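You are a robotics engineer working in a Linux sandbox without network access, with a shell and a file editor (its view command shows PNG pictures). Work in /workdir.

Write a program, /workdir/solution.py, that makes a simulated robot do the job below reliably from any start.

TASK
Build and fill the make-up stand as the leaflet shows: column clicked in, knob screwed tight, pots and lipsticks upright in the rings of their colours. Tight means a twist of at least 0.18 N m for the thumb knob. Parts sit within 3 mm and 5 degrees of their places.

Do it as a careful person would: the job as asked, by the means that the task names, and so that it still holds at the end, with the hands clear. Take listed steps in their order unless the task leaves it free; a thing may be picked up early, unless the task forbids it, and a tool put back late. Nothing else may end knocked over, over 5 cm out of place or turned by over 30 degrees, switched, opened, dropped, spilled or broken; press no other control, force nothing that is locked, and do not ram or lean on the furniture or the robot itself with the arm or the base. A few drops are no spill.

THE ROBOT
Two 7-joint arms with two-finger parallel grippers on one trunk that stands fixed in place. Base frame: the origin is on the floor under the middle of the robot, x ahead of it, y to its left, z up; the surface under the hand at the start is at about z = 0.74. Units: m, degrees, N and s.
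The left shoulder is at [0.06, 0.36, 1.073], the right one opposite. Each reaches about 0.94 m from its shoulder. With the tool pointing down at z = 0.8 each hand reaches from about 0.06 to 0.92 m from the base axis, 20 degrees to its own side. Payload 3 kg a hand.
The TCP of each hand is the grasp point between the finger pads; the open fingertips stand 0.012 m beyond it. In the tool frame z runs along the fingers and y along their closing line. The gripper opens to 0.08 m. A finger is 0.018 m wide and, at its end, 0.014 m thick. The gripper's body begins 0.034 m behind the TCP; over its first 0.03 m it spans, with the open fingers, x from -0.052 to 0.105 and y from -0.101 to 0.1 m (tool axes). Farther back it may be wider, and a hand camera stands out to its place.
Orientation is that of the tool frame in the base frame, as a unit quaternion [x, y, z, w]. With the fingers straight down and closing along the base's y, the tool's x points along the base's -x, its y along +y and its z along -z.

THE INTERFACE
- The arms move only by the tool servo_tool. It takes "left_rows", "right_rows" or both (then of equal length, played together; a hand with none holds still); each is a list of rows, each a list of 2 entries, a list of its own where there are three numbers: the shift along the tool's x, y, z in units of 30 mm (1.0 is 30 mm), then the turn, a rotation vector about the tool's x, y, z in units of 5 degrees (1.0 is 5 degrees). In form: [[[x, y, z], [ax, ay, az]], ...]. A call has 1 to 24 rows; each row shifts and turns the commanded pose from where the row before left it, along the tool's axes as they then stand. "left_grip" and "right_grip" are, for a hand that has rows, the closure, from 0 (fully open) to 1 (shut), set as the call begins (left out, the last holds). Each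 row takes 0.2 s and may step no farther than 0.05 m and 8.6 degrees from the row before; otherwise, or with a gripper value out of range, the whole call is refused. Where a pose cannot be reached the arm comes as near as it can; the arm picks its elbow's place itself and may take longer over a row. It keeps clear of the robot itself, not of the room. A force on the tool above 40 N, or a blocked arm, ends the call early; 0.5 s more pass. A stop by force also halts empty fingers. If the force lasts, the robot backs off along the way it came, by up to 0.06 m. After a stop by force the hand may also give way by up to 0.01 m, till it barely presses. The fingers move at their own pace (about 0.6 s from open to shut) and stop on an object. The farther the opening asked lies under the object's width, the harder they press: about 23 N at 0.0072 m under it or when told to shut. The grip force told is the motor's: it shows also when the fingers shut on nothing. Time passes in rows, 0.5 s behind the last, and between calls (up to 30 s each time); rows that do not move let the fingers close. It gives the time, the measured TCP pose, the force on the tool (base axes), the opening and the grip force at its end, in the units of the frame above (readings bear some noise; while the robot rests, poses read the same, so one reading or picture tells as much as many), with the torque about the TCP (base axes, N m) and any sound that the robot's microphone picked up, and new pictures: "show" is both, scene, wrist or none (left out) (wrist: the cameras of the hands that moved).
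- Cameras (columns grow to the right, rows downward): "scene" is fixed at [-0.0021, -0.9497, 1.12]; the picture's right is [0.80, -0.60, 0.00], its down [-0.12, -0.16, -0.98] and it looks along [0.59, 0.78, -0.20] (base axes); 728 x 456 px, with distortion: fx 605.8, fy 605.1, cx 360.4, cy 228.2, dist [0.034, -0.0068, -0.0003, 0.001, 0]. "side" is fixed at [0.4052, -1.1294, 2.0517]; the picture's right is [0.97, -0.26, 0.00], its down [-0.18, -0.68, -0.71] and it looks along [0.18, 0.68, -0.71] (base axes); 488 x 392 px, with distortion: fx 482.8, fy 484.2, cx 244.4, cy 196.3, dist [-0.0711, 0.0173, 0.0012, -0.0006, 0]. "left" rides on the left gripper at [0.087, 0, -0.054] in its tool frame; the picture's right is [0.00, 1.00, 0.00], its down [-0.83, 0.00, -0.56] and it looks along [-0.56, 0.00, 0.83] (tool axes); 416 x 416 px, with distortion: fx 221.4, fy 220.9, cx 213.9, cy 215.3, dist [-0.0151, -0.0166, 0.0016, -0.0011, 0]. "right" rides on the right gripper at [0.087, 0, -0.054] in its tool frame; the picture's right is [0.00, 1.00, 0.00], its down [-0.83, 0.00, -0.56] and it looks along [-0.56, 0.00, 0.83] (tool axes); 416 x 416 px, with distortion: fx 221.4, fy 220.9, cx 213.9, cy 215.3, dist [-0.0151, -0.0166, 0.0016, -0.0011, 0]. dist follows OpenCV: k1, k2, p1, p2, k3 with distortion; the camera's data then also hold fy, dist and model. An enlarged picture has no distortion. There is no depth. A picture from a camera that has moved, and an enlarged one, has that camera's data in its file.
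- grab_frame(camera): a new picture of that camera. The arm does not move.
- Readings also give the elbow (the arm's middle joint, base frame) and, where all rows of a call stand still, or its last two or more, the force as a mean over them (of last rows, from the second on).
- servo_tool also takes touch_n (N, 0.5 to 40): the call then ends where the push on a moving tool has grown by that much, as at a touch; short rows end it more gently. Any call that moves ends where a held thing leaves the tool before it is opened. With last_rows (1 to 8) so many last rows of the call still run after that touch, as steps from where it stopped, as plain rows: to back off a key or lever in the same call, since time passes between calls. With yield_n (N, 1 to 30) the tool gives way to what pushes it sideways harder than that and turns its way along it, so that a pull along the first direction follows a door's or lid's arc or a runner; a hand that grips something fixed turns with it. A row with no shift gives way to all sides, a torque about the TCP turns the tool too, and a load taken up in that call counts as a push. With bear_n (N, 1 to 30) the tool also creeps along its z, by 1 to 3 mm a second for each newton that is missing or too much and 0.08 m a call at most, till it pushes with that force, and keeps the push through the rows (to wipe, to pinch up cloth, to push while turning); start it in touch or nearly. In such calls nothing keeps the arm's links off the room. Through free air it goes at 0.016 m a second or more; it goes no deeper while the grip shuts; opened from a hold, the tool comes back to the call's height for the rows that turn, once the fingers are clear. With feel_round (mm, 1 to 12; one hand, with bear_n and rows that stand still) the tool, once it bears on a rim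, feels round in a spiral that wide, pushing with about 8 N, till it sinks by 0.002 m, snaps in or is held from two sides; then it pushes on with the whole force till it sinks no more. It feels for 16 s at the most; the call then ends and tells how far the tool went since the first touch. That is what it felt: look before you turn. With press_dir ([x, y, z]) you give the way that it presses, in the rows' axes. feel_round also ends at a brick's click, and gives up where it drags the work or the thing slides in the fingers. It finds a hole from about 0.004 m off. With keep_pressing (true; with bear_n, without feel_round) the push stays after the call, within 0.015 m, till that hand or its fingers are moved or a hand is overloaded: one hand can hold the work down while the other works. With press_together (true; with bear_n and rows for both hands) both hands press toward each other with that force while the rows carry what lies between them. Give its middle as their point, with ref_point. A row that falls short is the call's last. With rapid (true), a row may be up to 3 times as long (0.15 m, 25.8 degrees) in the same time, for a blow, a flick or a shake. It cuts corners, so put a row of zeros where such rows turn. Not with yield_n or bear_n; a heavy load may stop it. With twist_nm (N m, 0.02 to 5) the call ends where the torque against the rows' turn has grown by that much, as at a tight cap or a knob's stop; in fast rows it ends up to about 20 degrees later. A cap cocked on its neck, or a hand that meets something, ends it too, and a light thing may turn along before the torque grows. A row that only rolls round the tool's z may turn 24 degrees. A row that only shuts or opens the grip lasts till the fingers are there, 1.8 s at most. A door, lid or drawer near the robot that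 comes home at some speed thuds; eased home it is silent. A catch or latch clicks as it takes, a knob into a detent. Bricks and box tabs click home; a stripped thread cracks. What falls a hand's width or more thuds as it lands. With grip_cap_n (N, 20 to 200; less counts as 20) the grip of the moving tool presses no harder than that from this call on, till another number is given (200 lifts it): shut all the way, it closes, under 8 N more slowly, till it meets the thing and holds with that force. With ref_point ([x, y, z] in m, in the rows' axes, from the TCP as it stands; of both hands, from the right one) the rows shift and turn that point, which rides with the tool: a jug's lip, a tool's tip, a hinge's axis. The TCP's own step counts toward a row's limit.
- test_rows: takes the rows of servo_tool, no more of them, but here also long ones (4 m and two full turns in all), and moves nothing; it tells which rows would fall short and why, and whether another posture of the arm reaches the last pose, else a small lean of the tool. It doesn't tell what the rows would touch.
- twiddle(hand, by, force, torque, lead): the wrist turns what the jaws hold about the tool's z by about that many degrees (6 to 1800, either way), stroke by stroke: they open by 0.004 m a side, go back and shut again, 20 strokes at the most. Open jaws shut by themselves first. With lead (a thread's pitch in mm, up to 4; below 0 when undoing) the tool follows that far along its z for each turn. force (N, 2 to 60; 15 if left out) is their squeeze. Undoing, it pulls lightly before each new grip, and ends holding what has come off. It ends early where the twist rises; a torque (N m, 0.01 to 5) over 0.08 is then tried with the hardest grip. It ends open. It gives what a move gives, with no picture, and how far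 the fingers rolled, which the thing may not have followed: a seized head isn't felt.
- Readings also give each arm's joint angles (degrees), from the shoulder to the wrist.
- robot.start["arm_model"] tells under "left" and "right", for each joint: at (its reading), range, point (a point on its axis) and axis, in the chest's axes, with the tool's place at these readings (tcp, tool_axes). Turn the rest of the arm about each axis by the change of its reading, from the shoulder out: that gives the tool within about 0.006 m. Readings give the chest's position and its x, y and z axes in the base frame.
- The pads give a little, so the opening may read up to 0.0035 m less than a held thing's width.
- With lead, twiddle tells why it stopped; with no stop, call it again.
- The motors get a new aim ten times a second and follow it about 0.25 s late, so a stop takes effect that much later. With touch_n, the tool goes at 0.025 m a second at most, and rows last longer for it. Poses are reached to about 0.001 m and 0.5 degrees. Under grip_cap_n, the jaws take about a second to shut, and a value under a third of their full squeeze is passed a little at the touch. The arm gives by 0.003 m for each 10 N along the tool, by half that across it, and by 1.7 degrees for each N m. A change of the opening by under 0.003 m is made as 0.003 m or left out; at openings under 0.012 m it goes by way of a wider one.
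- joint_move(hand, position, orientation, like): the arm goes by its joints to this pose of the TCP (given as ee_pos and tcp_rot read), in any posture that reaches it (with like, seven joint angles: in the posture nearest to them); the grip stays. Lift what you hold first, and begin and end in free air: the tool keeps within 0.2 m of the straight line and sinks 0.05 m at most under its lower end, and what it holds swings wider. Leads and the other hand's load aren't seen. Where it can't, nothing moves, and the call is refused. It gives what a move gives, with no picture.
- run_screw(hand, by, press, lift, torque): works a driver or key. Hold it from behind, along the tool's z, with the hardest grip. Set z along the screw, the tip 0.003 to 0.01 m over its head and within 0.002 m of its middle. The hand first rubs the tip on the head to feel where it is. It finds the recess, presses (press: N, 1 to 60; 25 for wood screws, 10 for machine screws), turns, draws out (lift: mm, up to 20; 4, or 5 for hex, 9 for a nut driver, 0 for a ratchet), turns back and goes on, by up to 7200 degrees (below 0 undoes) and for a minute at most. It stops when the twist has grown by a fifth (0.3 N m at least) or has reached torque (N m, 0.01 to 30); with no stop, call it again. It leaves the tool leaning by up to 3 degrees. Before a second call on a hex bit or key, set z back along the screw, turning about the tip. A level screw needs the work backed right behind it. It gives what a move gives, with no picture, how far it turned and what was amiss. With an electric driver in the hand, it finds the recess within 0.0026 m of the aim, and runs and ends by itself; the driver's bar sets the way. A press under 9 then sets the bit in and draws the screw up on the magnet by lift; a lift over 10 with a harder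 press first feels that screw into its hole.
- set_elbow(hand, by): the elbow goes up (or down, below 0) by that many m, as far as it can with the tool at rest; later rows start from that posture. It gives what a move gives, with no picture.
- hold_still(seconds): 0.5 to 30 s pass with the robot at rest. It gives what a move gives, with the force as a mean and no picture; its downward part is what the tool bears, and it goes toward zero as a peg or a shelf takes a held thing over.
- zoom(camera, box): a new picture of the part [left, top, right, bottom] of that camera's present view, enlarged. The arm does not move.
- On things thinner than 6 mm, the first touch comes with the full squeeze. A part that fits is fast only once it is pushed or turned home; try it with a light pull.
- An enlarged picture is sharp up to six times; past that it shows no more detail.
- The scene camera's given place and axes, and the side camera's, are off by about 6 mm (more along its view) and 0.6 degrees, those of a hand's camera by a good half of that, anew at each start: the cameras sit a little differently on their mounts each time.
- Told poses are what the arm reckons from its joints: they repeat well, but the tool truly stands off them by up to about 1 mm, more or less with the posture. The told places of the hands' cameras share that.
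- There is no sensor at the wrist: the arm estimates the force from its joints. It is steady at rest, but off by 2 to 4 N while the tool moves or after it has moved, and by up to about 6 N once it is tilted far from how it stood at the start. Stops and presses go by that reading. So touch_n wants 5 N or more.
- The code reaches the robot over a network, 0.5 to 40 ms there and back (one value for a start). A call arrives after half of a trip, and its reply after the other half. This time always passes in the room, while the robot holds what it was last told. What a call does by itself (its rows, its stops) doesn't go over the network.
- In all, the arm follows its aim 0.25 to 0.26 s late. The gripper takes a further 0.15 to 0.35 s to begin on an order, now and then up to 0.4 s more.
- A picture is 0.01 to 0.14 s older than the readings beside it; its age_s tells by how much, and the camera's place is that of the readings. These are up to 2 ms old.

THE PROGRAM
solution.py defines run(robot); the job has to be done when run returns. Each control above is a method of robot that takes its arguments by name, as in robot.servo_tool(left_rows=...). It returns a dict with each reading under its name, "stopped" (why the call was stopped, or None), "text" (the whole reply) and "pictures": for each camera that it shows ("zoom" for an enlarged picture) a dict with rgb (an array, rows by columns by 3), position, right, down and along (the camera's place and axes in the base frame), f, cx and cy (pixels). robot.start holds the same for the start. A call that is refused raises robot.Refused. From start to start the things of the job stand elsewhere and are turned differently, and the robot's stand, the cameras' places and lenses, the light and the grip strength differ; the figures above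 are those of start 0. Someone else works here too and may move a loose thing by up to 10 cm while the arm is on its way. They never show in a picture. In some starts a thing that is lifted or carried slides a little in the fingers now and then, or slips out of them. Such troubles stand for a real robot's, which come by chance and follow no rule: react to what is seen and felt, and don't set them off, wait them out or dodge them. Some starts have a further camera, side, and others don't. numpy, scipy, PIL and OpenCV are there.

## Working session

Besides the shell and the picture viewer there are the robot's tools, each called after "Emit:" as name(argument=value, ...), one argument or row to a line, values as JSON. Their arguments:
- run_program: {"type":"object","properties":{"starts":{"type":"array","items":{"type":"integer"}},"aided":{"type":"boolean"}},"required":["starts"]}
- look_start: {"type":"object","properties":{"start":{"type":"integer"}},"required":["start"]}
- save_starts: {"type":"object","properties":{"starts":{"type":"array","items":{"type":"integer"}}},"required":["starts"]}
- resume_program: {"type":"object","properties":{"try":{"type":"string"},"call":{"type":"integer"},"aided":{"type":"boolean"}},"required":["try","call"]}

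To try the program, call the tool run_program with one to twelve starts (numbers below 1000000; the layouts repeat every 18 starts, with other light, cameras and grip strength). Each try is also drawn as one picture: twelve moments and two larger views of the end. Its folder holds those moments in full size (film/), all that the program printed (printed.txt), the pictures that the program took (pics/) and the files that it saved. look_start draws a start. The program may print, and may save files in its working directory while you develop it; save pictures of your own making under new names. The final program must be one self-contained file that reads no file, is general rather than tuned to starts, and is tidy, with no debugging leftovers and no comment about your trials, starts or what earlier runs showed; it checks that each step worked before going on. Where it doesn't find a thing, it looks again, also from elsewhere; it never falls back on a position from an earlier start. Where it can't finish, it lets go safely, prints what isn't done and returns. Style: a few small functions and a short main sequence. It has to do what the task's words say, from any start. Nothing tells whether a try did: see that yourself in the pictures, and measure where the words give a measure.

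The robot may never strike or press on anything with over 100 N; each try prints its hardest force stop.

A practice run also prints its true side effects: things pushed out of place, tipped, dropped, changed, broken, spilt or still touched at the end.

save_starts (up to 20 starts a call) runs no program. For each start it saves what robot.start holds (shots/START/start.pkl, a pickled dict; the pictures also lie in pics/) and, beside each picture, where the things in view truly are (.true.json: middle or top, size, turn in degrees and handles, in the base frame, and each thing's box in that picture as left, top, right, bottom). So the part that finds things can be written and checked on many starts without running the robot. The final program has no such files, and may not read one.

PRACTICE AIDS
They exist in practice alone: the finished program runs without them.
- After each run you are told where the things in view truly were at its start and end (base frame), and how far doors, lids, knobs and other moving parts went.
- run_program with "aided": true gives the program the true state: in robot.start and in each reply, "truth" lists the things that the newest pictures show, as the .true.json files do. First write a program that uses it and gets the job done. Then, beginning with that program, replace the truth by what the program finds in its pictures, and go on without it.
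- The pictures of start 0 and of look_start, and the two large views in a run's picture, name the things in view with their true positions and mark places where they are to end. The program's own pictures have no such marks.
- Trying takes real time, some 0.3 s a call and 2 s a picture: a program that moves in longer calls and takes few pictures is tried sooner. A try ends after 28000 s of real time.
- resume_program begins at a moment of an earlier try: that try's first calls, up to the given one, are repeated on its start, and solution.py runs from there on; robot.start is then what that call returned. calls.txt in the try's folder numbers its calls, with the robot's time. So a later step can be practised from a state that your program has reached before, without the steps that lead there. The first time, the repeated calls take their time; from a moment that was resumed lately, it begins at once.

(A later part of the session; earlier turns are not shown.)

```bash
cd /workdir && cat src/c_vision.py
```

```text
# ---------------------------------------------------------------- seeing

ANY = (-999, 999)
COLOURS = {                                        # ranges of hue, saturation and brightness
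    'green': ((85, 170), (0.30, 2), (0.08, 9)), 'pink': ((322, 368), (0.22, 0.66), (0.2, 9)),
    'red': ((345, 372), (0.68, 2), (0.1, 9)), 'orange': ((13, 30), (0.74, 2), (0.15, 9)),
    'purple': ((262, 335), (0.35, 2), (0.04, 0.7)), 'tray': ((80, 190), (0.09, 0.4), (0.1, 0.6)),
    'ochre': ((33, 75), (0.70, 2), (0.06, 9)), 'gleam': ((43, 80), (0.33, 2), (0.55, 9)),
    'amber': ((20, 45), (0.80, 2), (0.06, 9)), 'wood': ((25, 46), (0.33, 0.74), (0.2, 9)),
    'white': (ANY, (-1, 0.27), (0.52, 9)), 'shade': ((-60, 65), (-1, 0.38), (0.15, 9)),
    'dark': (ANY, ANY, (-1, 0.42)), 'black': (ANY, ANY, (-1, 0.22))}
BLENDS = {'plastic': ('white', 'shade'), 'brass': ('ochre', 'gleam'), 'metal': ('brass', 'amber')}


def sample(image, uv):
    uv = uv.astype(np.float32)
    return cv2.remap(image, uv[..., 0], uv[..., 1], cv2.INTER_LINEAR, borderMode=cv2.BORDER_REPLICATE)


class View:
    """An undistorted picture with its camera's pose and the things known to stand in the way."""

    def __init__(self, picture, camera, gain, screens=()):
        self.rgb = cv2.GaussianBlur(picture['rgb'] * np.float32(gain / 255), (0, 0), 0.6)
        self.hsv = cv2.split(cv2.cvtColor(self.rgb, cv2.COLOR_RGB2HSV))
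        self.f, self.middle = picture['f'], np.array([picture['cx'], picture['cy']])
        self.camera, self.screens, self.maps = camera, list(screens), {}

    def colour(self, name):
        """How well each pixel suits a colour, from 0 to 1."""
        if name == 'edge' and name not in self.maps:
            change = cv2.morphologyEx(self.rgb, cv2.MORPH_GRADIENT, np.ones((5, 5))).max(2)
            self.maps[name] = np.clip(change / (self.hsv[2] + 0.2) * 5 - 0.4, 0, 1)
        if name in BLENDS and name not in self.maps:
            self.maps[name] = np.maximum(*map(self.colour, BLENDS[name]))
        if name not in self.maps:
            mid = np.mean(COLOURS[name][0])
            values = (self.hsv[0] - mid + 180) % 360 - 180 + mid, self.hsv[1], self.hsv[2]
            self.maps[name] = np.prod([np.clip(np.minimum(v - low, high - v) / soft + 0.5, 0, 1) for v, (low, high), soft
                                       in zip(values, COLOURS[name], (5, 0.1, 0.1))], axis=0, dtype=np.float32)
        return self.maps[name]

    def balance(self):
        """The gains that make the white things neutral and give the table its usual brightness."""
        bright = np.median(self.hsv[2][self.colour('wood') > 0.5])
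        white = np.median(self.rgb[(self.hsv[1] < 0.27) & (self.hsv[2] > bright)], axis=0)
        gains = (white[0] / white) ** 0.7
        return gains * 0.64 / bright if np.isfinite(gains).all() else 1.0

    def project(self, points):
        local = apply(inv(self.camera), points)
        depth = np.maximum(local[..., 2], 1e-3)
        return local[..., :2] / depth[..., None] * self.f + self.middle, depth

    def paint(self, image, thing, solid, value):
        uv = self.project(apply(thing.pose, solid.corners))[0]
        cv2.fillConvexPoly(image, cv2.convexHull(uv.clip(-1e4, 1e4).astype(np.int32)), value)

    def unexplained(self, colour, things):
        """Like colour, but without what the things and the bare table account for."""
        expected = np.full_like(self.hsv[0], colour == 'wood')
        alike = (colour, 'white', None) if colour == 'plastic' else (colour,)
        for thing, solid in sorted(((t, s) for t in things for s in t.kind.solids), key=lambda pair: pair[1].colour in alike):
            self.paint(expected, thing, solid, float(solid.colour in alike))
        return self.colour(colour) * (1 - cv2.dilate(expected, np.ones((7, 7))))

    def sees(self, points, others, thing=None, solid=None):
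        """Which points are in the picture and not hidden, except by that solid of that thing."""
        uv = self.project(points)[0]
        seen = ((uv > 3) & (uv < np.array(self.rgb.shape[1::-1]) - 4)).all(-1)
        for other in others + self.screens if seen.any() else []:
            back = inv(other.pose)
            eye, local = apply(back, self.camera[:3, 3]), apply(back, points)
            for s in other.kind.solids:
                if s.planes is not None and not (s is solid and other is thing):
                    seen &= ~s.blocks(eye, local)
        return seen

    def outline(self, thing, solid, others):
        """Visible points of a solid's outline, with their outward normals in the picture."""
        corners = apply(thing.pose, solid.corners)
        uv = self.project(corners)[0]
        if len(corners) == 2:
            a, b = np.array([0]), np.array([1])
        else:
            a = cv2.convexHull(uv.astype(np.float32), returnPoints=False)[:, 0]
            b = np.roll(a, -1)
        sides = uv[b] - uv[a]
        length = norm(sides, axis=1) + 1e-9
        ends = np.cumsum(length)
        along = np.arange(1, ends[-1], max(3, ends[-1] / 150))
        k = np.searchsorted(ends, along)
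        share = ((ends[k] - along) / length[k])[:, None]
        points = corners[a[k]] * share + corners[b[k]] * (1 - share)
        seen = self.sees(points, others, thing, solid)
        return points[seen], (sides[k][:, ::-1] * [1, -1] / length[k, None])[seen]

    def edges(self, uv, normals, colour, reach):
        """Pixels along each normal to the edge at which the colour ends, and that edge's strength."""
        steps = np.arange(-reach - 2, reach + 2.1, 0.5)
        line = uv[:, None] + steps[:, None] * normals[:, None]
        across = (normals[:, ::-1] * [1, -1])[:, None]
        rgb, own = (sum(sample(image, line + k * across) for k in (-1, 0, 1)) / 3
                    for image in (self.rgb, self.colour(colour)))
        change = norm(rgb[:, 6:-2] - rgb[:, 2:-6], axis=2) / (norm(rgb[:, 4:-4], axis=2) + 0.2)
        inner, outer = own[:, :-8], own[:, 8:]
        gate = 0.04 + 0.16 * inner + 0.8 * np.maximum(inner - outer, 0)
        strength = np.minimum(change, 0.3 + 0.1 * change) * gate
        rows, best = np.arange(len(uv)), strength.argmax(1)
        window = np.clip(best[:, None] + np.arange(-2, 3), 1, change.shape[1] - 2)
        peak = window[rows, change[rows[:, None], window].argmax(1)]
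        before, top, after = (change[rows, peak + k] for k in (-1, 0, 1))
        fine = np.clip(0.5 * (before - after) / np.minimum(before - 2 * top + after, -1e-6), -1, 1)
        return steps[peak + 4] + 0.5 * fine, strength[rows, best]


def fit(group, views, shift, turn, others=(), search=6 * MM, frame=None):
    """Moves a group of things as one until their outlines lie on the edges in the views.

    shift (mm) and turn (degrees) say how far they may be off along and about the frame's axes.
    Returns the share of the visible outline that then has an edge; short sides count nearly as much as long ones.
    """
    frame = pose(group[0].corners().mean(0)) if frame is None else frame
    spread = np.r_[np.broadcast_to(shift, 3) * MM, np.radians(np.broadcast_to(turn, 3))]
    others = group + [o for o in others if o not in group and norm(o.pose[:2, 3] - frame[:2, 3]) < 0.15]
    prior, moved, match = np.diag(1 / np.maximum(spread, 1e-7) ** 2), np.zeros(6), 0.0
    for scale in (1, 1, 1, 0.5, 0.5, 0.25, 0.25, 0.1, 0.1, 0.1):
        H, g, hits, shares = prior.copy(), -prior @ moved, [], []
        for view, (thing, solid) in product(views, [(t, s) for t in group for s in t.kind.solids if s.colour]):
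            points, normals = view.outline(thing, solid, others)
            if not len(points):
                continue
            uv, depth = view.project(points)
            pixel = depth.mean() / view.f
            reach = np.ceil(max(search * scale / pixel, 2.5))
            offset, strength = view.edges(uv, normals, solid.colour, reach)
            slope = np.c_[normals * view.f, -((uv - view.middle) * normals).sum(1)] / depth[:, None]
            slope = slope @ view.camera[:3, :3].T @ frame[:3, :3]
            J = np.c_[slope, np.cross(apply(inv(frame), points), slope)]
            noise = max(reach / 4, 0.6)
            weight = np.clip(strength / 0.1, 0, 1) / (noise ** 2 + offset ** 2) / (4 + (0.3 * MM / pixel) ** 2)
            H += J.T @ (J * weight[:, None])
            g += J.T @ (weight * offset)
            hits.append(np.clip(strength / 0.05, 0, 1) * (abs(offset) < max(1.8, 0.5 * MM / pixel)))
            shares.append(1 / (6 + (normals @ normals.T > 0.94).sum(1)))
        if not hits:
            return 0.0
        step = np.linalg.solve(H, g)
        moved += step
        for thing in group:
            thing.pose = frame @ pose(step[:3], *np.degrees(step[:2:-1])) @ inv(frame) @ thing.pose
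        match = np.average(np.concatenate(hits), weights=np.concatenate(shares))
    return match


def marked(thing, views, others):
    """How clearly the views show the band or stud where the thing's pose says it is."""
    if thing.kind.mark is None:
        return 0
    rows, clarity = apply(thing.pose, thing.kind.mark), []
    outward = unit(thing.kind.mark[:, 4] * [1, 1, 0]) @ thing.pose[:3, :3].T
    for view in views:
        facing = (unit(view.camera[:3, 3] - rows[:, 4]) * outward).sum(1)
        seen = view.sees(rows[:, 4], [thing] + others) & (facing > max(0.8 * facing.max(), 0.15))
        if seen.any():
            tone = np.log(sample(view.rgb, view.project(rows[seen])[0]) + 0.05)
            clarity += list(((tone - tone[:, :1]) * (tone - tone[:, -1:])).sum(2).max(1).clip(0, 0.16) ** 0.5)
    return sum(clarity) / (len(clarity) + 1) / 0.4


def shown(thing, views, others):
    """How much of a thing's colour the views show where it should be."""
    values = [sample(view.colour(colour), view.project(at[None])[0])[0, view.sees(at, others)]
              for view in views for points, colour in thing.kind.core for at in [apply(thing.pose, points)]]
    return np.concatenate(values + [[0]]).mean()


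def identify(thing, views, others, search=6 * MM):
    """Fits a thing that keeps its lean and height, also in the poses that look much the same, and keeps the best."""
    others = [o for o in others if o is not thing and norm(o.pose[:3, 3] - thing.pose[:3, 3]) < 0.15]
    trials = [Thing(thing.kind, T) for T in thing.pose @ np.array([pose()] + thing.kind.twins)
              if abs(T[2, :3]).max() > abs(thing.pose[2, :3]).max() - 0.01]
    matches = [fit([trial], views, (4, 4, 0.15), (0, 0, 6 * trial.kind.has_heading(trial.pose)), others, search)
               for trial in trials]
    merits = [match + marked(trial, views, others) - 0.25 * (trial.pose[2, 2] < -0.5) + 0.04 * (trial is trials[0])
              for match, trial in zip(matches, trials)]
    thing.pose = trials[np.argmax(merits)].pose
    return matches[np.argmax(merits)]


class Survey:
    """The table seen from above, merged from several views into maps of colour at any height."""
    CELL, PAD = 2 * MM, 125
    GRID = np.stack(np.meshgrid(np.arange(0.46, 1.08, CELL), np.arange(-0.58, 0.82, CELL), indexing='ij'), -1)

    def __init__(self, views):
        self.views, self.colour, self.layers, self.open = views, View.colour, {}, []
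        for view in views:
            mask = np.zeros(view.rgb.shape[:2], np.float32)
            mask[2:-2, 2:-2] = 1
            for screen in view.screens:
                for solid in screen.kind.solids:
                    view.paint(mask, screen, solid, 0)
            self.open.append(mask)
        wood = (self.average(pose((0, 0, TABLE)), np.zeros((1, 3)), 'wood') > 0.5).astype(np.uint8)
        patches = cv2.findContours(cv2.morphologyEx(wood, cv2.MORPH_OPEN, np.ones((4, 4))),
                                   cv2.RETR_EXTERNAL, cv2.CHAIN_APPROX_SIMPLE)[0]
        self.table = cv2.fillConvexPoly(wood * 0, cv2.convexHull(max(patches, key=cv2.contourArea)), 1)

    def without(self, things):
        """The same survey, blind to these things."""
        other = copy(self)
        other.layers, other.colour = {}, cache(lambda view, name: view.unexplained(name, things))
        return other

    @classmethod
    def cells(cls, points):
        indices = ((points[..., :2] - cls.GRID[0, 0]) / cls.CELL).round().astype(int)
        return tuple(np.moveaxis(indices.clip(0, np.array(cls.GRID.shape[:2]) - 1), -1, 0))

    def layer(self, colour, z):
        """For each cell, how well the views agree that this colour is there at this height."""
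        key = colour, round(z / (3 * MM))
        if key not in self.layers:
            cells = np.array([[0, self.CELL, self.GRID[0, 0, 0]], [self.CELL, 0, self.GRID[0, 0, 1]],
                              [0, 0, key[1] * 3 * MM], [0, 0, 1]])
            total, count = 0, 0.2
            for view, mask in zip(self.views, self.open):
                K = np.array([[view.f, 0, view.middle[0]], [0, view.f, view.middle[1]], [0, 0, 1]])
                warped = cv2.warpPerspective(np.dstack([self.colour(view, colour) * mask, mask]), K @ inv(view.camera)[:3] @ cells,
                                             self.GRID.shape[1::-1], flags=cv2.INTER_LINEAR | cv2.WARP_INVERSE_MAP)
                total, count = total + warped[..., 0], count + warped[..., 1]
            self.layers[key] = np.pad(np.uint8(255 * total / count), self.PAD)
        return self.layers[key]

    def average(self, T, points, colour):
        rows, columns = self.GRID.shape[:2]
        total = np.zeros((rows, columns), np.uint16)
        for x, y, z in apply(T, points):
            i, j = self.PAD + round(x / self.CELL), self.PAD + round(y / self.CELL)
            total += self.layer(colour, z)[i:i + rows, j:j + columns]
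        return total * np.float32(1 / 255 / len(points))

    def score(self, kind, T):
        core = np.prod([self.average(T, *marks) + 0.02 for marks in kind.core], axis=0) ** (1 / len(kind.core))
        beside = [self.average(T, points, colour) for points, colour in kind.halo
                  if len(kind.rests) == 1 or abs(T[2, :3] @ unit(points.mean(0) - kind.middle())) < 0.9]
        return core * (1 - np.max([0 * core] + beside, axis=0)) * self.table

    def guesses(self, kind, rest, count):
        """The likeliest poses of a kind of part that rests in that way and at that height, with their scores."""
        poses = [pose(yaw=yaw) @ rest for yaw in (range(-90, 90, 6) if kind.has_heading(rest) else [0])]
        scores = np.array([np.uint8(250 * self.score(kind, T)) for T in poses])
        best = scores.max(0) / 250
        self.layers.clear()
        for _ in range(count):
            i, j = np.unravel_index(best.argmax(), best.shape)
            yield best[i, j], pose((*self.GRID[i, j], 0)) @ poses[scores[:, i, j].argmax()]
            best[norm(self.GRID - self.GRID[i, j], axis=-1) < 0.015] = -1
```

```bash
cd /workdir && cat src/d_hand.py src/e_scene.py
```

```text
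# ---------------------------------------------------------------- the hands

DOWN = pose(pitch=180)
MOUNT = pose((0.087, 0, -0.0535), pitch=-34.2) @ pose(yaw=90)
HOVER = 0.08
STEEP = -0.55                                      # the upward part of a tool axis that still counts as pointing down
WRIST_REACH, WRIST_TURN, WRIST_RADIUS = 0.7165, 150, 0.055


def hand_boxes(width):
    """The hand's bulk as ranges of x, y and z in mm. Each box has a twin at negative y."""
    y = width / MM / 2
    return np.array([[(-9, 9), (y, y + 14), (-8, 12)], [(-10, 10), (y + 6, y + 21), (-16, -8)],
                     [(-11, 11), (y + 6, y + 27), (-35, -16)], [(-21, 21), (0, 102), (-104, -35)],
                     [(-52, -21), (0, 18), (-82, -39)], [(70, 105), (0, 14), (-82, -45)],
                     [(21, 70), (0, 6), (-104, -74)], [(-48, 48), (0, 80), (-260, -104)]])


@cache
def hand_points(width):
    return np.vstack([box(x, np.linspace(*y, 3) * side, z) for x, y, z in hand_boxes(width) for side in (1, -1)])


def pad_edges(width):
    edges = np.array([[(8.5, 10.3, 7.5), (8.5, 10.3, -4.7)], [(7.5, 8.85, -5.7), (-7.5, 8.85, -5.7)],
                      [(7.5, 3.8, 11), (7.5, 8.8, 11)], [(-8.5, 7.8, -5.7), (-8.5, 2.8, -5.7)]]) * MM
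    edges[..., 1] += width / 2
    return Kind('pads', [Solid(e, 'black', False) for e in [*edges, *(edges * [1, -1, 1])[:, ::-1]]])


def standoff(tool):
    """Where a hand can rise and sink freely: with one finger under the part, that is farther back."""
    return tool @ pose((0, 0, -0.03 * (abs(tool[2, 1]) > 0.8)))


class Hand:
    def __init__(self, robot, side, scene):
        self.robot, self.side, self.scene = robot, side, scene
        self.sign = 1 if side == 'left' else -1
        self.shoulder = np.array([0.06, 0.36 * self.sign, 1.073])
        self.mount, self.gain, self.sounds = MOUNT, 1.0, ''
        self.load, self.hold = None, None          # what it holds, and the tool's pose in that
        self.origin, self.held_width = None, 0     # the tool's pose and the opening when it took hold
        self.read(robot.start)

    def read(self, reply):
        self.pose = pose(reply[self.side + '_ee_pos'])
        self.pose[:3, :3] = Rotation.from_quat(reply[self.side + '_tcp_rot']).as_matrix()
        self.width, self.twist = reply[self.side + '_grip_width'], reply[self.side + '_wrist_torque'][2]
        self.joints, self.elbow = np.array(reply[self.side + '_joint angles']), reply[self.side + '_elbow']
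        if self.load:
            self.load.pose = self.pose @ inv(self.hold)
        return reply

    def wrist(self, tools):
        """For tool poses, the wrist's offset from the shoulder and the forearm's direction, with the elbow up."""
        z = tools[..., :3, 2]
        flange = tools[..., :3, 3] - 0.207 * z - self.shoulder
        forearm = flange * [1, 1, 0]
        for _ in range(4):
            wrist = flange - 0.088 * unit(forearm - (forearm * z).sum(-1, keepdims=True) * z)
            reach = norm(wrist, axis=-1)
            slope = (np.arcsin(wrist[..., 2] / reach) - np.radians(12.1)
                     - np.arccos(np.minimum((reach ** 2 + 0.0476) / (0.7856 * reach), 1)))[..., None]
            forearm = unit(wrist * [1, 1, 0]) * np.cos(slope) + np.sin(slope) * [0, 0, 1]
        return wrist, forearm

    def reach(self, tools):
        return norm(self.wrist(tools)[0], axis=-1)

    def balls(self, tools):
        """For tool poses, the middles of some balls that fill the wrist and the forearm."""
        wrist, forearm = self.wrist(tools)
        across = 0.075 * unit(np.cross(forearm, tools[..., :3, 2]))
        return self.shoulder + np.stack([wrist + across, wrist - across] + [wrist - k * forearm for k in (0, 0.08, 0.16)], -2)

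    def yaw(self, tools):
        """For tool poses, the middle of the hand's range about the vertical, and its turn from there."""
        R = tools @ DOWN
        middle = heading(tools[..., :3, 3] - self.shoulder) - 45 * self.sign
        return middle, wrapped(np.degrees(np.arctan2(R[..., 1, 0] - R[..., 0, 1], R[..., 0, 0] + R[..., 1, 1])) - middle)

    def strain(self, tools):
        """How awkward tool poses are for this arm; infinite where it can't take them."""
        reach, turn = self.reach(tools), abs(self.yaw(tools)[1])
        cost = (np.maximum(reach - 0.69, 0) / 0.01) ** 2 + np.maximum(turn - 120, 0) / 20
        steep, on_edge = tools[..., 2, 2] < STEEP, abs(tools[..., 2, 1]) > 0.95
        return np.where((reach < WRIST_REACH) & (turn < np.where(steep, WRIST_TURN, 28 * on_edge)), cost, np.inf)

    def within_reach(self, tool):
        while self.reach(tool) > WRIST_REACH - 0.01:
            tool = pose(2 * MM * unit((self.shoulder - tool[:3, 3]) * [1, 1, 0])) @ tool
        return tool

    def follow(self, poses, **options):
        """Plays a list of close poses. Returns why it stopped early, or None."""
        steps = [inv(a) @ b for a, b in zip([self.pose] + poses, poses)]
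        rows = [[(T[:3, 3] / 0.03).tolist(), (turn_of(T) / 5).tolist()] for T in steps]
        for k in range(0, len(rows), 24):
            reply = self.read(self.robot.servo_tool(**{self.side + '_rows': rows[k:k + 24]}, **options))
            self.sounds += reply['text'] if self.load else ''
            if reply['stopped']:
                return reply['stopped']
        return None

    def move(self, goal, step=0.02, **options):
        return self.follow(steps_between(self.pose, goal, step), **options)

    def settle(self, goal):
        """Goes to a near pose as exactly as the arm can."""
        for _ in range(3):
            stopped = self.move(goal, 0.01)
            self.check_load()
            if stopped:
                raise Trouble(f'the {self.side} hand met something')
            if norm(self.pose[:3, 3] - goal[:3, 3]) < 0.3 * MM:
                break

    def lower(self, goal, beyond=4 * MM, force=7, slowly=5 * MM):
        """Goes down to the goal and a little beyond, until it touches. Returns the height left."""
        if self.pose[2, 3] < goal[2, 3] + slowly + MM or not self.move(raised(goal, slowly), 4 * MM, touch_n=force):
            self.move(raised(goal, -beyond), 1.3 * MM, touch_n=force)
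        return self.pose[2, 3] - goal[2, 3]

    def lift(self, by=HOVER):
        self.follow(steps_between(self.pose, raised(self.pose, by / 4), 5 * MM)
                    + steps_between(raised(self.pose, by / 4), raised(self.pose, by), 0.015))

    def set_width(self, width):
        self.follow([self.pose] * 3, **{self.side + '_grip': float(np.clip(1 - width / OPEN, 0, 1))})

    def tuck_elbow(self):
        """Brings the elbow back over the line from shoulder to wrist, from which it drifts on every round trip."""
        like = self.joints + self.joints[2] * np.array([1, 0, -1, 0, 0, 0, 0])
        with suppress(self.robot.Refused):
            self.read(self.robot.joint_move(hand=self.side, position=self.pose[:3, 3].tolist(), like=like.tolist(),
                                            orientation=Rotation.from_matrix(self.pose[:3, :3]).as_quat().tolist()))

    def route(self, goal):
        """Poses from here to the goal. The last joint stays inside its range, and a load keeps its lean."""
        start, end = (np.r_[T[:3, 3], sum(self.yaw(T))] for T in (self.pose, goal))
        first, last = (inv(pose(place[:3], place[3])) @ T for place, T in ((start, self.pose), (end, goal)))
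        turn = abs(end[3] - start[3]) + norm(turn_of(inv(first) @ last))
        shares = np.linspace(0, 1, 2 + int(max(norm(end[:3] - start[:3]) / 0.03, turn / 7.5)))
        places = start + shares[:, None] * (end - start)
        return np.array([self.within_reach(pose(p[:3], p[3]) @ between(first, last, s)) for p, s in zip(places, shares)])

    def glide(self, corners):
        stopped = self.follow([T for a, b in zip([self.pose, *corners], corners) for T in steps_between(a, b, 0.035, 8)])
        self.check_load()
        if stopped or norm(self.pose[:3, 3] - corners[-1][:3, 3]) > 0.02:
            raise Trouble(f'the {self.side} hand did not get there')

    def travel(self, goal):
        """Goes up, across over all that stands in the way, and down."""
        route = self.route(goal)
        needs = maximum_filter(route[:, 2, 3] + self.scene.obstacles(self.load).rise(self, route), 3)
        route[:, 2, 3] = np.minimum(np.maximum.accumulate(needs), np.maximum.accumulate(needs[::-1])[::-1])
        route = [self.within_reach(T) for T in route]
        route.append(goal)
        for leg in np.array_split(route, 1 + len(route) // 14):
            if self.elbow[1] > 0.45 or abs(self.joints[2]) > 20 and not self.load:
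                self.glide([raised(leg[0], 0.02 * bool(self.load))])
                self.tuck_elbow()
            self.glide(leg)

    def park(self):
        rest = pose((0.45, 0.46 * self.sign, 1.08)) @ DOWN
        if norm(self.pose - rest) > 0.05:
            self.travel(rest)

    def check_load(self):
        if self.load and self.width < self.held_width - 2 * MM:
            name, self.load = self.load.kind.name, None
            raise Trouble(f'the {name} has slipped out of the fingers')

    def release(self):
        self.load = None
        self.set_width(self.width + 12 * MM)
        self.move(standoff(self.pose), 5 * MM)
        self.lift()

    def let_go(self):
        """Puts back what the hand still holds, and withdraws it upward."""
        self.follow([self.pose])
        with suppress(Trouble):
            self.check_load()
            if self.load:
                self.travel(raised(self.origin, 0.03))
        if self.load:
            self.lower(raised(self.pose, self.origin[2, 3] - self.pose[2, 3]))
        if self.pose[2, 3] < TABLE + 0.24:
            self.release()
        self.load = None

    def sink(self, goal, play):
        """Lowers the held part into a hole, feeling round where it catches. Returns whether it is down."""
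        for _ in range(2):
            if self.lower(goal, slowly=0.05) < play:
                return True
            self.check_load()
            self.follow([self.pose] * 2, bear_n=8, feel_round=4, press_dir=(-self.pose[2, :3]).tolist())
            goal = raised(self.pose, goal[2, 3] - self.pose[2, 3])
        return self.lower(goal, slowly=0.05) < play

    def click(self):
        for force in (15, 26, 34, 34):
            self.lower(self.pose, 12 * MM, force)
            if 'snap' in self.sounds:
                return
        raise Trouble('the column does not click in')

    def screw(self, height):
        """Runs the held knob down its thread, to that height of the tool, and makes sure it is tight."""
        self.load = None
        for _ in range(5):
            if self.read(self.robot.twiddle(hand=self.side, by=1080, force=20, torque=0.25, lead=1.25))['stopped']:
                break
        self.set_width(0)
        slack = self.twist
        for _ in range(20):
            self.follow([self.pose @ pose(yaw=2)] * 4)
            if self.twist - slack > 0.28 and self.pose[2, 3] < height + 6 * MM:
                return
        raise Trouble('the knob does not get tight')

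    def zoom(self, points=None):
        """A picture that frames the points, or a wide one."""
        frame = [28, 0, 388, 360]
        if points is not None:
            local = apply(inv(self.pose @ self.mount), points)
            uv = (local[:, :2] / np.maximum(local[:, 2:], 0.02) * 221 + 211).clip(0, 416)
            half = np.clip(np.ptp(uv, axis=0).max() / 2 * 1.12 + 12, 35, 208)
            middle = ((uv.min(0) + uv.max(0)) / 2).clip(half, 416 - half)
            frame = [*(middle - half).tolist(), *(middle + half).tolist()]
        return self.robot.zoom(camera=self.side, box=frame)['pictures']['zoom']

    def look(self, points=None):
        bulk = [Solid(box(x, np.array(y) * side, z)) for x, y, z in hand_boxes(self.width)[:3] for side in (1, -1)]
        bulk.append(Solid(box((-21, 21), (-102, 102), (-50, -35))))
        return View(self.zoom(points), self.pose @ self.mount, self.gain, [Thing(Kind('hand', bulk), self.pose)])

    def calibrate(self):
        """Finds how the camera truly sits on the hand, from the finger pads in its picture."""
        views = [View(self.zoom(apply(self.pose, box((-12, 12), (34 * side, 58 * side), (-10, 14)))), MOUNT, 1.0)
                 for side in (1, -1)]
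        trials = [Thing(pad_edges(self.width), pose(at)) for at in box((-4, 4), (-4, 4), (-5, 5))]
        for pads in trials:
            fit([pads], views, 4, 0.05, search=5 * MM)
        best = max(trials, key=lambda pads: fit([pads], views, 4, 0.5, search=1 * MM, frame=MOUNT))
        self.mount = inv(best.pose) @ MOUNT

    def survey(self, count):
        """Views of the stand and of this hand's half of the table, from other places at each count."""
        views, (dx, dy) = [], ((0, 0), (-0.04, -0.04), (0.02, -0.08))[count % 3]
        self.set_width(OPEN)
        for x, y in ((0.66, 0.06), (0.72, 0.25), (0.68, 0.42)):
            self.travel(pose((x + dx, y * self.sign + 0.05 + dy, 1.05)) @ DOWN)
            if not views:
                self.gain = self.gain * self.look().balance()
                views += [self.look(self.scene.outline())] if self.scene.base else []
            views.append(self.look())
        self.park()
        return views


# ---------------------------------------------------------------- the scene

@cache
def surface(kind):
    """Points all over a part, close enough that no piece of the hand slips between them."""
    points = []
    for solid in kind.solids:
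        points.append(solid.corners[::1 + len(solid.corners) // 100])
        if solid.planes is not None:
            low, high = solid.corners.min(0), solid.corners.max(0)
            grid = np.array(list(product(*(np.linspace(a, b, 2 * int((b - a) / (16 * MM)) + 3) for a, b in zip(low, high)))))
            points.append(grid[abs(solid.depth_outside(grid) + 3 * MM) < 3.1 * MM])
    return np.vstack(points)


def overlaps(thing, others):
    """Whether a thing would take up room that another one fills."""
    for other in [o for o in others if o.kind not in TRAYS]:
        points = apply(inv(other.pose) @ thing.pose, surface(thing.kind))
        depth = np.min([s.depth_outside(points) for s in other.kind.solids if s.planes is not None], axis=0)
        if (depth < 2 * MM).mean() > 0.06:
            return True
    return False


def clearance(tool, width, cloud):
    """The hand's least distance from a cloud of points."""
    boxes = (hand_boxes(width) * MM).astype(np.float32)
    local = (cloud - tool[:3, 3].astype(np.float32)) @ tool[:3, :3].astype(np.float32)
    local[:, 1] = abs(local[:, 1])
    local = local[(local[:, 2] < 0.025) & (local[:, 1] < 0.115) & (abs(local[:, 0] - 0.026) < 0.092)]
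    return norm(np.maximum(abs(local[:, None] - boxes.mean(2)) - np.ptp(boxes, axis=2) / 2, 0), axis=2).min(initial=1)


class Obstacles:
    """What a hand has to keep clear of: the things, the table top, and the wall at its left end."""
< truncated lines 303-324 >
... 0) / (4 * MM)) ** 2, places[k]), key=lambda pair: pair[0])
        return best

    def rise(self, hand, tools):
        """How far each tool pose has to rise for hand, wrist and load to pass well over everything."""
        relief = np.full(Survey.GRID.shape[:2], TABLE + (0.08 if hand.load else 0.22))
        np.maximum.at(relief, Survey.cells(self.tree.data), self.tree.data[:, 2])
        relief = maximum_filter(relief, 33) + 0.02
        bulk = np.vstack([hand_points(round(hand.width, 2))] + ([apply(inv(hand.hold), surface(hand.load.kind))] if hand.load else []))
        points = np.concatenate([[apply(T, bulk) for T in tools], hand.balls(tools) - [0, 0, WRIST_RADIUS]], axis=1)
        return (relief[Survey.cells(points)] - points[..., 2]).max(1).clip(0)


class Scene:
    """What is where: the loose things, the base, and the seats on it that are filled."""

    def __init__(self):
        self.loose, self.base, self.filled, self.first_views = [], None, [], []
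        self.table = np.ones(Survey.GRID.shape[:2], np.uint8)

    def place(self, seat):
        return self.base.pose @ seat.pose

    def open_seats(self, seats=SEATS):
        return [seat for seat in seats if seat not in self.filled]

    def missing(self, kind):
        return sum(seat.kind is kind for seat in self.open_seats()) - sum(t.kind is kind for t in self.loose)

    def things(self, but=None):
        built = [self.base] + [Thing(seat.kind, self.place(seat)) for seat in self.filled if seat is not but]
        return [t for t in built + self.loose if t and t is not but]

    def marks(self):
        """The parts by which the stand is measured."""
        built = [t for t in self.things() if t not in self.loose]
        return [t for t in built if t.kind is DECK] or [t for t in built if t.kind in (BASE, COLUMN)]

    def outline(self):
        return np.vstack([t.corners() for t in self.things() if t not in self.loose])

    def floor(self, point):
        """The height of the table or tray at a point."""
        in_tray = any((abs(apply(inv(t.pose), point)) < t.kind.solids[0].corners.max(0))[:2].all()
                      for t in self.loose if t.kind in TRAYS)
        return TRAY if in_tray else TABLE

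    def obstacles(self, but, near=np.zeros(3)):
        return Obstacles(self.things(but), Survey.GRID[self.table > 0], self.floor(near), near)

    def room(self, but, area):
        """For each cell of an area, how far it is to the nearest thing or edge."""
        free = area.copy()
        for thing in self.things(but):
            cv2.fillConvexPoly(free, cv2.convexHull(np.int32(Survey.cells(thing.corners())[::-1]).T.copy()), 0)
        return cv2.distanceTransform(free, cv2.DIST_L2, 5) * Survey.CELL

    def merit(self, thing, match, views):
        """How believable a find is. A divider can't stand on the bare table, or lie where such an outline was at first."""
        merit = match + 0.4 * shown(thing, views, self.things())
        if thing.kind is not DIVIDER:
            return merit - 0.08 * (thing.pose[2, 2] < 0.9)
        if abs(thing.pose[2, 2]) > 0.9:
            return merit - 0.5 * (thing.pose[2, 3] < (TABLE + TRAY) / 2)
        return merit - 0.6 * fit([replace(thing)], self.first_views, 0.5, 0, search=2 * MM)

    def resting(self, survey, kind, count):
        """Finds of a kind that stand or lie level on the table or a tray, with their merits."""
        for rest in kind.rests:
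            for score, T in survey.guesses(kind, raised(rest, (TABLE + TRAY) / 2), 4 * count + 2):
                floor = TABLE if kind in TRAYS else self.floor(apply(T, kind.middle()))
                thing = Thing(kind, raised(T, floor - (TABLE + TRAY) / 2))
                if score > 0.1 and not overlaps(thing, self.things()):
                    match = identify(thing, survey.views, self.things())
                    yield from [(self.merit(thing, match, survey.views), thing)] * bool(match > SEEN)

    def fallen(self, survey, kind):
        """Finds of a kind that lie anyhow, on or against other things, with their merits."""
        others = self.things()
        strays = survey.without(others)
        guesses = [guess for rest in kind.rests for height in (5, 20, 35, 55, 85, 110, 125)
                   for guess in strays.guesses(kind, raised(rest, TABLE + height * MM), 1)]
        for _, T in sorted(guesses, key=lambda guess: -guess[0])[:3]:
            middle = pose(apply(T, kind.middle()))
            for yaw, lean in [(0, 0), *product((0, 90, 180, 270), (25,)), *product((45, 135, 225, 315), (50,))]:
                thing = Thing(kind, middle @ pose(yaw=yaw, pitch=lean) @ pose(yaw=-yaw) @ inv(middle) @ T)
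                for shift, turn in ((12, 25), (4, 8)):
                    match = fit([thing], survey.views, shift, turn, others, 1.3 * shift * MM)
                if match > SEEN and thing.corners()[:, 2].min() > TABLE - 4 * MM and not overlaps(thing, others):
                    yield self.merit(thing, match, survey.views) - 0.1, thing

    def adopt(self, finds, count, least=LIKELY):
        """Adds the best finds to the loose things, up to a count. Returns how many are still missing."""
        for merit, thing in sorted(finds, key=lambda find: -find[0]):
            if count and merit > least and not overlaps(thing, self.loose):
                self.loose.append(thing)
                count -= 1
        return count

    def find(self, survey, kind, count, anyhow=False, finds=()):
        """Adds up to so many loose things of a kind, from those that the survey shows and the finds given."""
        finds = [*finds, *self.resting(survey, kind, count)] if count > 0 else []
        count = self.adopt(finds, count, SURE)
        while count > 0 and anyhow:
            finds += self.fallen(survey, kind)
            if self.adopt(finds, 1):
                break
            count -= 1
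        self.adopt(finds, count)
        for view in survey.views + self.first_views:
            view.maps.clear()

    def refit(self, thing, views):
        """Fits a loose thing where it is expected; if that is poor, in every way in which it can rest there."""
        kind, middle, others = thing.kind, thing.middle(), self.things(thing)
        best = identify(thing, views, others), thing.pose
        for rest in kind.rests if best[0] < 0.5 else []:
            for T in [pose(yaw=yaw) @ rest for yaw in range(0, 180 if kind.has_heading(rest) else 1, 20)]:
                trial = Thing(kind, pose((*(middle - apply(T, kind.middle()))[:2], self.floor(middle))) @ T)
                best = max(best, (identify(trial, views, others, 12 * MM) - 0.1, trial.pose), key=lambda pair: pair[0])
        match, thing.pose = best
        return match

    def fit_stand(self, views, search=6 * MM):
        marks = self.marks()
        others = [t for t in self.things() if not any(t.kind is m.kind for m in marks) or t in self.loose]
        base = inv(marks[0].pose) @ self.base.pose
        match = fit(marks, views, (4, 4, 1), (0, 0, 4), others, search)
        self.base.pose = marks[0].pose @ base
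        return match

    def find_stand(self, survey):
        """Finds the stand where it was last seen, or else wherever the survey shows it."""
        self.base = self.base or Thing(BASE, pose((0, 0, TABLE)) @ BASE.rests[0])
        last = self.base.pose
        if self.fit_stand(survey.views, 12 * MM) > 0.5:
            return
        mark, trials = self.marks()[0], []
        for T in [last] + [T for _, T in survey.guesses(mark.kind, pose((0, 0, mark.pose[2, 3])), 3)]:
            like = min(T @ BASE.likes, key=lambda T: norm(T[:2, :2] - last[:2, :2]))
            self.base.pose = raised(like, TABLE + BASE_FLOOR * MM - T[2, 3])
            trials.append((self.fit_stand(survey.views, 10 * MM), self.base.pose))
        match, self.base.pose = max(trials, key=lambda trial: trial[0])
        if match < SEEN:
            raise Trouble('the stand is not to be seen')

    def inspect(self, seat, views):
        """Fits a part in or on its seat. Returns it, its match (0 if it isn't there) and whether it is right down."""
        trials = [Thing(seat.kind, raised(self.place(seat), height * MM)) for height in (0, 8, 16)]
        matches = [fit([trial], views, (0.7, 0.7, 4), (2, 2, 0), self.things(seat), 5 * MM) - 0.1 * (trial is not trials[0])
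                   for trial in trials]
        thing, match = trials[np.argmax(matches)], max(matches)
        there = match * shown(thing, views, self.things(seat)) > 0.2
        height = (thing.corners() - Thing(seat.kind, self.place(seat)).corners())[:, 2].max()
        return thing, match * there, there and height < 5 * MM

    def check_seats(self, stage, views):
        """Sees which seats of a step are filled. Yields as finds the parts that are not right down or not yet fast."""
        for seat in stage:
            thing, match, down = self.inspect(seat, views)
            self.filled = [s for s in self.filled if s is not seat]
            if down and seat.kind not in (COLUMN, KNOB):
                self.filled.append(seat)
            elif match:
                yield self.merit(thing, match, views), thing

    def update(self, survey):
        self.loose, self.table, self.first_views = [], survey.table, self.first_views or survey.views
        stage = next(stage for stage in STAGES if self.open_seats(stage))
        for kind in (*TRAYS, LEAFLET):
            self.find(survey, kind, 1)
        self.find_stand(survey)
        finds = list(self.check_seats(stage, survey.views))
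        for kind in (DECK, COLUMN, KNOB, *POTS.values(), *STICKS.values(), DIVIDER):
            anyhow = survey.views is not self.first_views and any(seat.kind is kind for seat in stage)
            self.find(survey, kind, self.missing(kind), anyhow, [find for find in finds if find[1].kind is kind])


# ---------------------------------------------------------------- the choice of holds

@cache
def grips_of(kind):
    """Those grips in which the open hand stays clear of the part itself."""
    return [g for g in kind.grips if clearance(g.approach, g.opening, surface(kind)) > 2 * MM]


@dataclass
class Plan:
    cost: float
    hand: Hand
    thing: Thing
    grip: Grip
    start: np.ndarray                              # the pose of the thing in which the grip is meant
    goal: np.ndarray = None

    def landing(self, obstacles, hold):
        """The cost of putting the thing at its goal with a hold, and the best of its like poses there."""
        return obstacles.best_place(self.hand, self.goal @ self.thing.kind.likes, hold, self.grip.width + 12 * MM)


class Planner:
    def __init__(self, scene, hands):
        self.scene, self.hands, self.mishaps = scene, hands, Counter()

    def pickups(self, thing, rough=False):
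        """The ways in which a hand can take a thing, cheapest first."""
        obstacles, plans = self.scene.obstacles(thing, thing.middle()), []
        for hand, grip in product(self.hands, [g for g in grips_of(thing.kind) if rough or not g.rough]):
            cost, start = obstacles.best_place(hand, thing.pose @ thing.kind.likes, grip.approach, grip.opening)
            if np.isfinite(cost):
                plans.append(Plan(cost + grip.cost + 3 * self.mishaps[grip], hand, thing, grip, start))
        return sorted(plans, key=lambda plan: plan.cost)

    def complete(self, pickups, goal):
        """The cheapest of the pickups with which the thing can also be put at the goal, or None."""
        best, obstacles = None, pickups and self.scene.obstacles(pickups[0].thing, goal[:3, 3])
        for plan in pickups:
            if best and plan.cost > best.cost:
                break
            plan = replace(plan, goal=goal)
            plan.cost += plan.landing(obstacles, plan.grip.hold)[0]
            if plan.cost < (best.cost if best else np.inf):
                best = plan
        return best

    def free_places(self, thing, rest):
        """The poses in which a thing could rest on the bare table, and the cost of their narrowness.

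        A flat divider has to overhang the front edge, where the fingers can take it by its faces.
        """
        area, spots = self.scene.table, Survey.GRID[::10, ::10].reshape(-1, 2)
        front, wall = Survey.GRID[area > 0][:, 0].min(), Survey.GRID[area > 0][:, 1].max()
        spots = spots[spots[:, 1] < wall - 0.16]
        yaws = range(0, 360, 20) if thing.kind.has_heading(rest) else [0]
        if thing.kind is DIVIDER:
            area, spots, yaws = np.ones_like(area), [(front + 0.01, y) for y in np.arange(-0.4, 0.4, 0.01)], (-105, -90, -75)
        room, turned = self.scene.room(thing, area), [pose((0, 0, TABLE), yaw) @ rest for yaw in yaws]
        gaps = np.array([room[Survey.cells(np.array(spots)[:, None] + apply(T, surface(thing.kind)[::4])[:, :2])].min(1)
                         for T in turned])
        places = np.array([pose((*spots[j], 0)) @ turned[i] for i, j in np.argwhere(gaps > 0.02)]).reshape(-1, 4, 4)
        return places, 60 * np.maximum(0.07 - gaps[gaps > 0.02], 0)

    def staging(self, thing, goal, twice=False):
        """A plan that puts a thing down on the bare table, from where it can be taken for the goal; or None.

        With twice, it is enough that the thing can be put down once more from there.
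        """
        kind, start, plans = thing.kind, thing.pose, []
        rest = kind.rests[int(twice and start[2, 2] < 0.9 and not kind.has_heading(pose()))]
        pickups = [p for p in self.pickups(thing, rough=True) if (rest @ spun(4) @ p.grip.hold)[:, 2, 2].min() < STEEP][:60]
        places, narrow = self.free_places(thing, rest)
        if not pickups or not len(places):
            return None
        obstacles, likes = self.scene.obstacles(thing, goal[:3, 3]), places[:, None] @ kind.likes[::1 + len(kind.likes) // 24]
        onward = [Plan(g.cost, hand, thing, g, None, goal) for hand in self.hands for g in grips_of(kind) if twice or not g.rough]
        onward = onward if twice else [replace(p, cost=p.cost + p.landing(obstacles, p.grip.hold)[0]) for p in onward]
        guess = narrow + sum(np.min([p.cost + p.hand.strain(likes @ p.grip.hold).min(1) for p in options], axis=0)
                             for options in (pickups, onward))
        order = np.argsort(guess)[:np.isfinite(guess).sum()]
        for k in order[:140:7] if twice else order[:200]:
            firsts = [self.complete(pickups, places[k] @ pose(yaw=yaw)) for yaw in ((0, 90) if kind is COLUMN else (0,))]
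            thing.pose = places[k]
            second = any(firsts) and (self.staging(thing, goal) if twice else self.complete(self.pickups(thing), goal))
            thing.pose = start
            plans += [replace(first, cost=first.cost + second.cost + narrow[k]) for first in firsts if first and second]
            if len(plans) >= (4 if twice else 12):
                break
        return min(plans, key=lambda plan: plan.cost, default=None)
```

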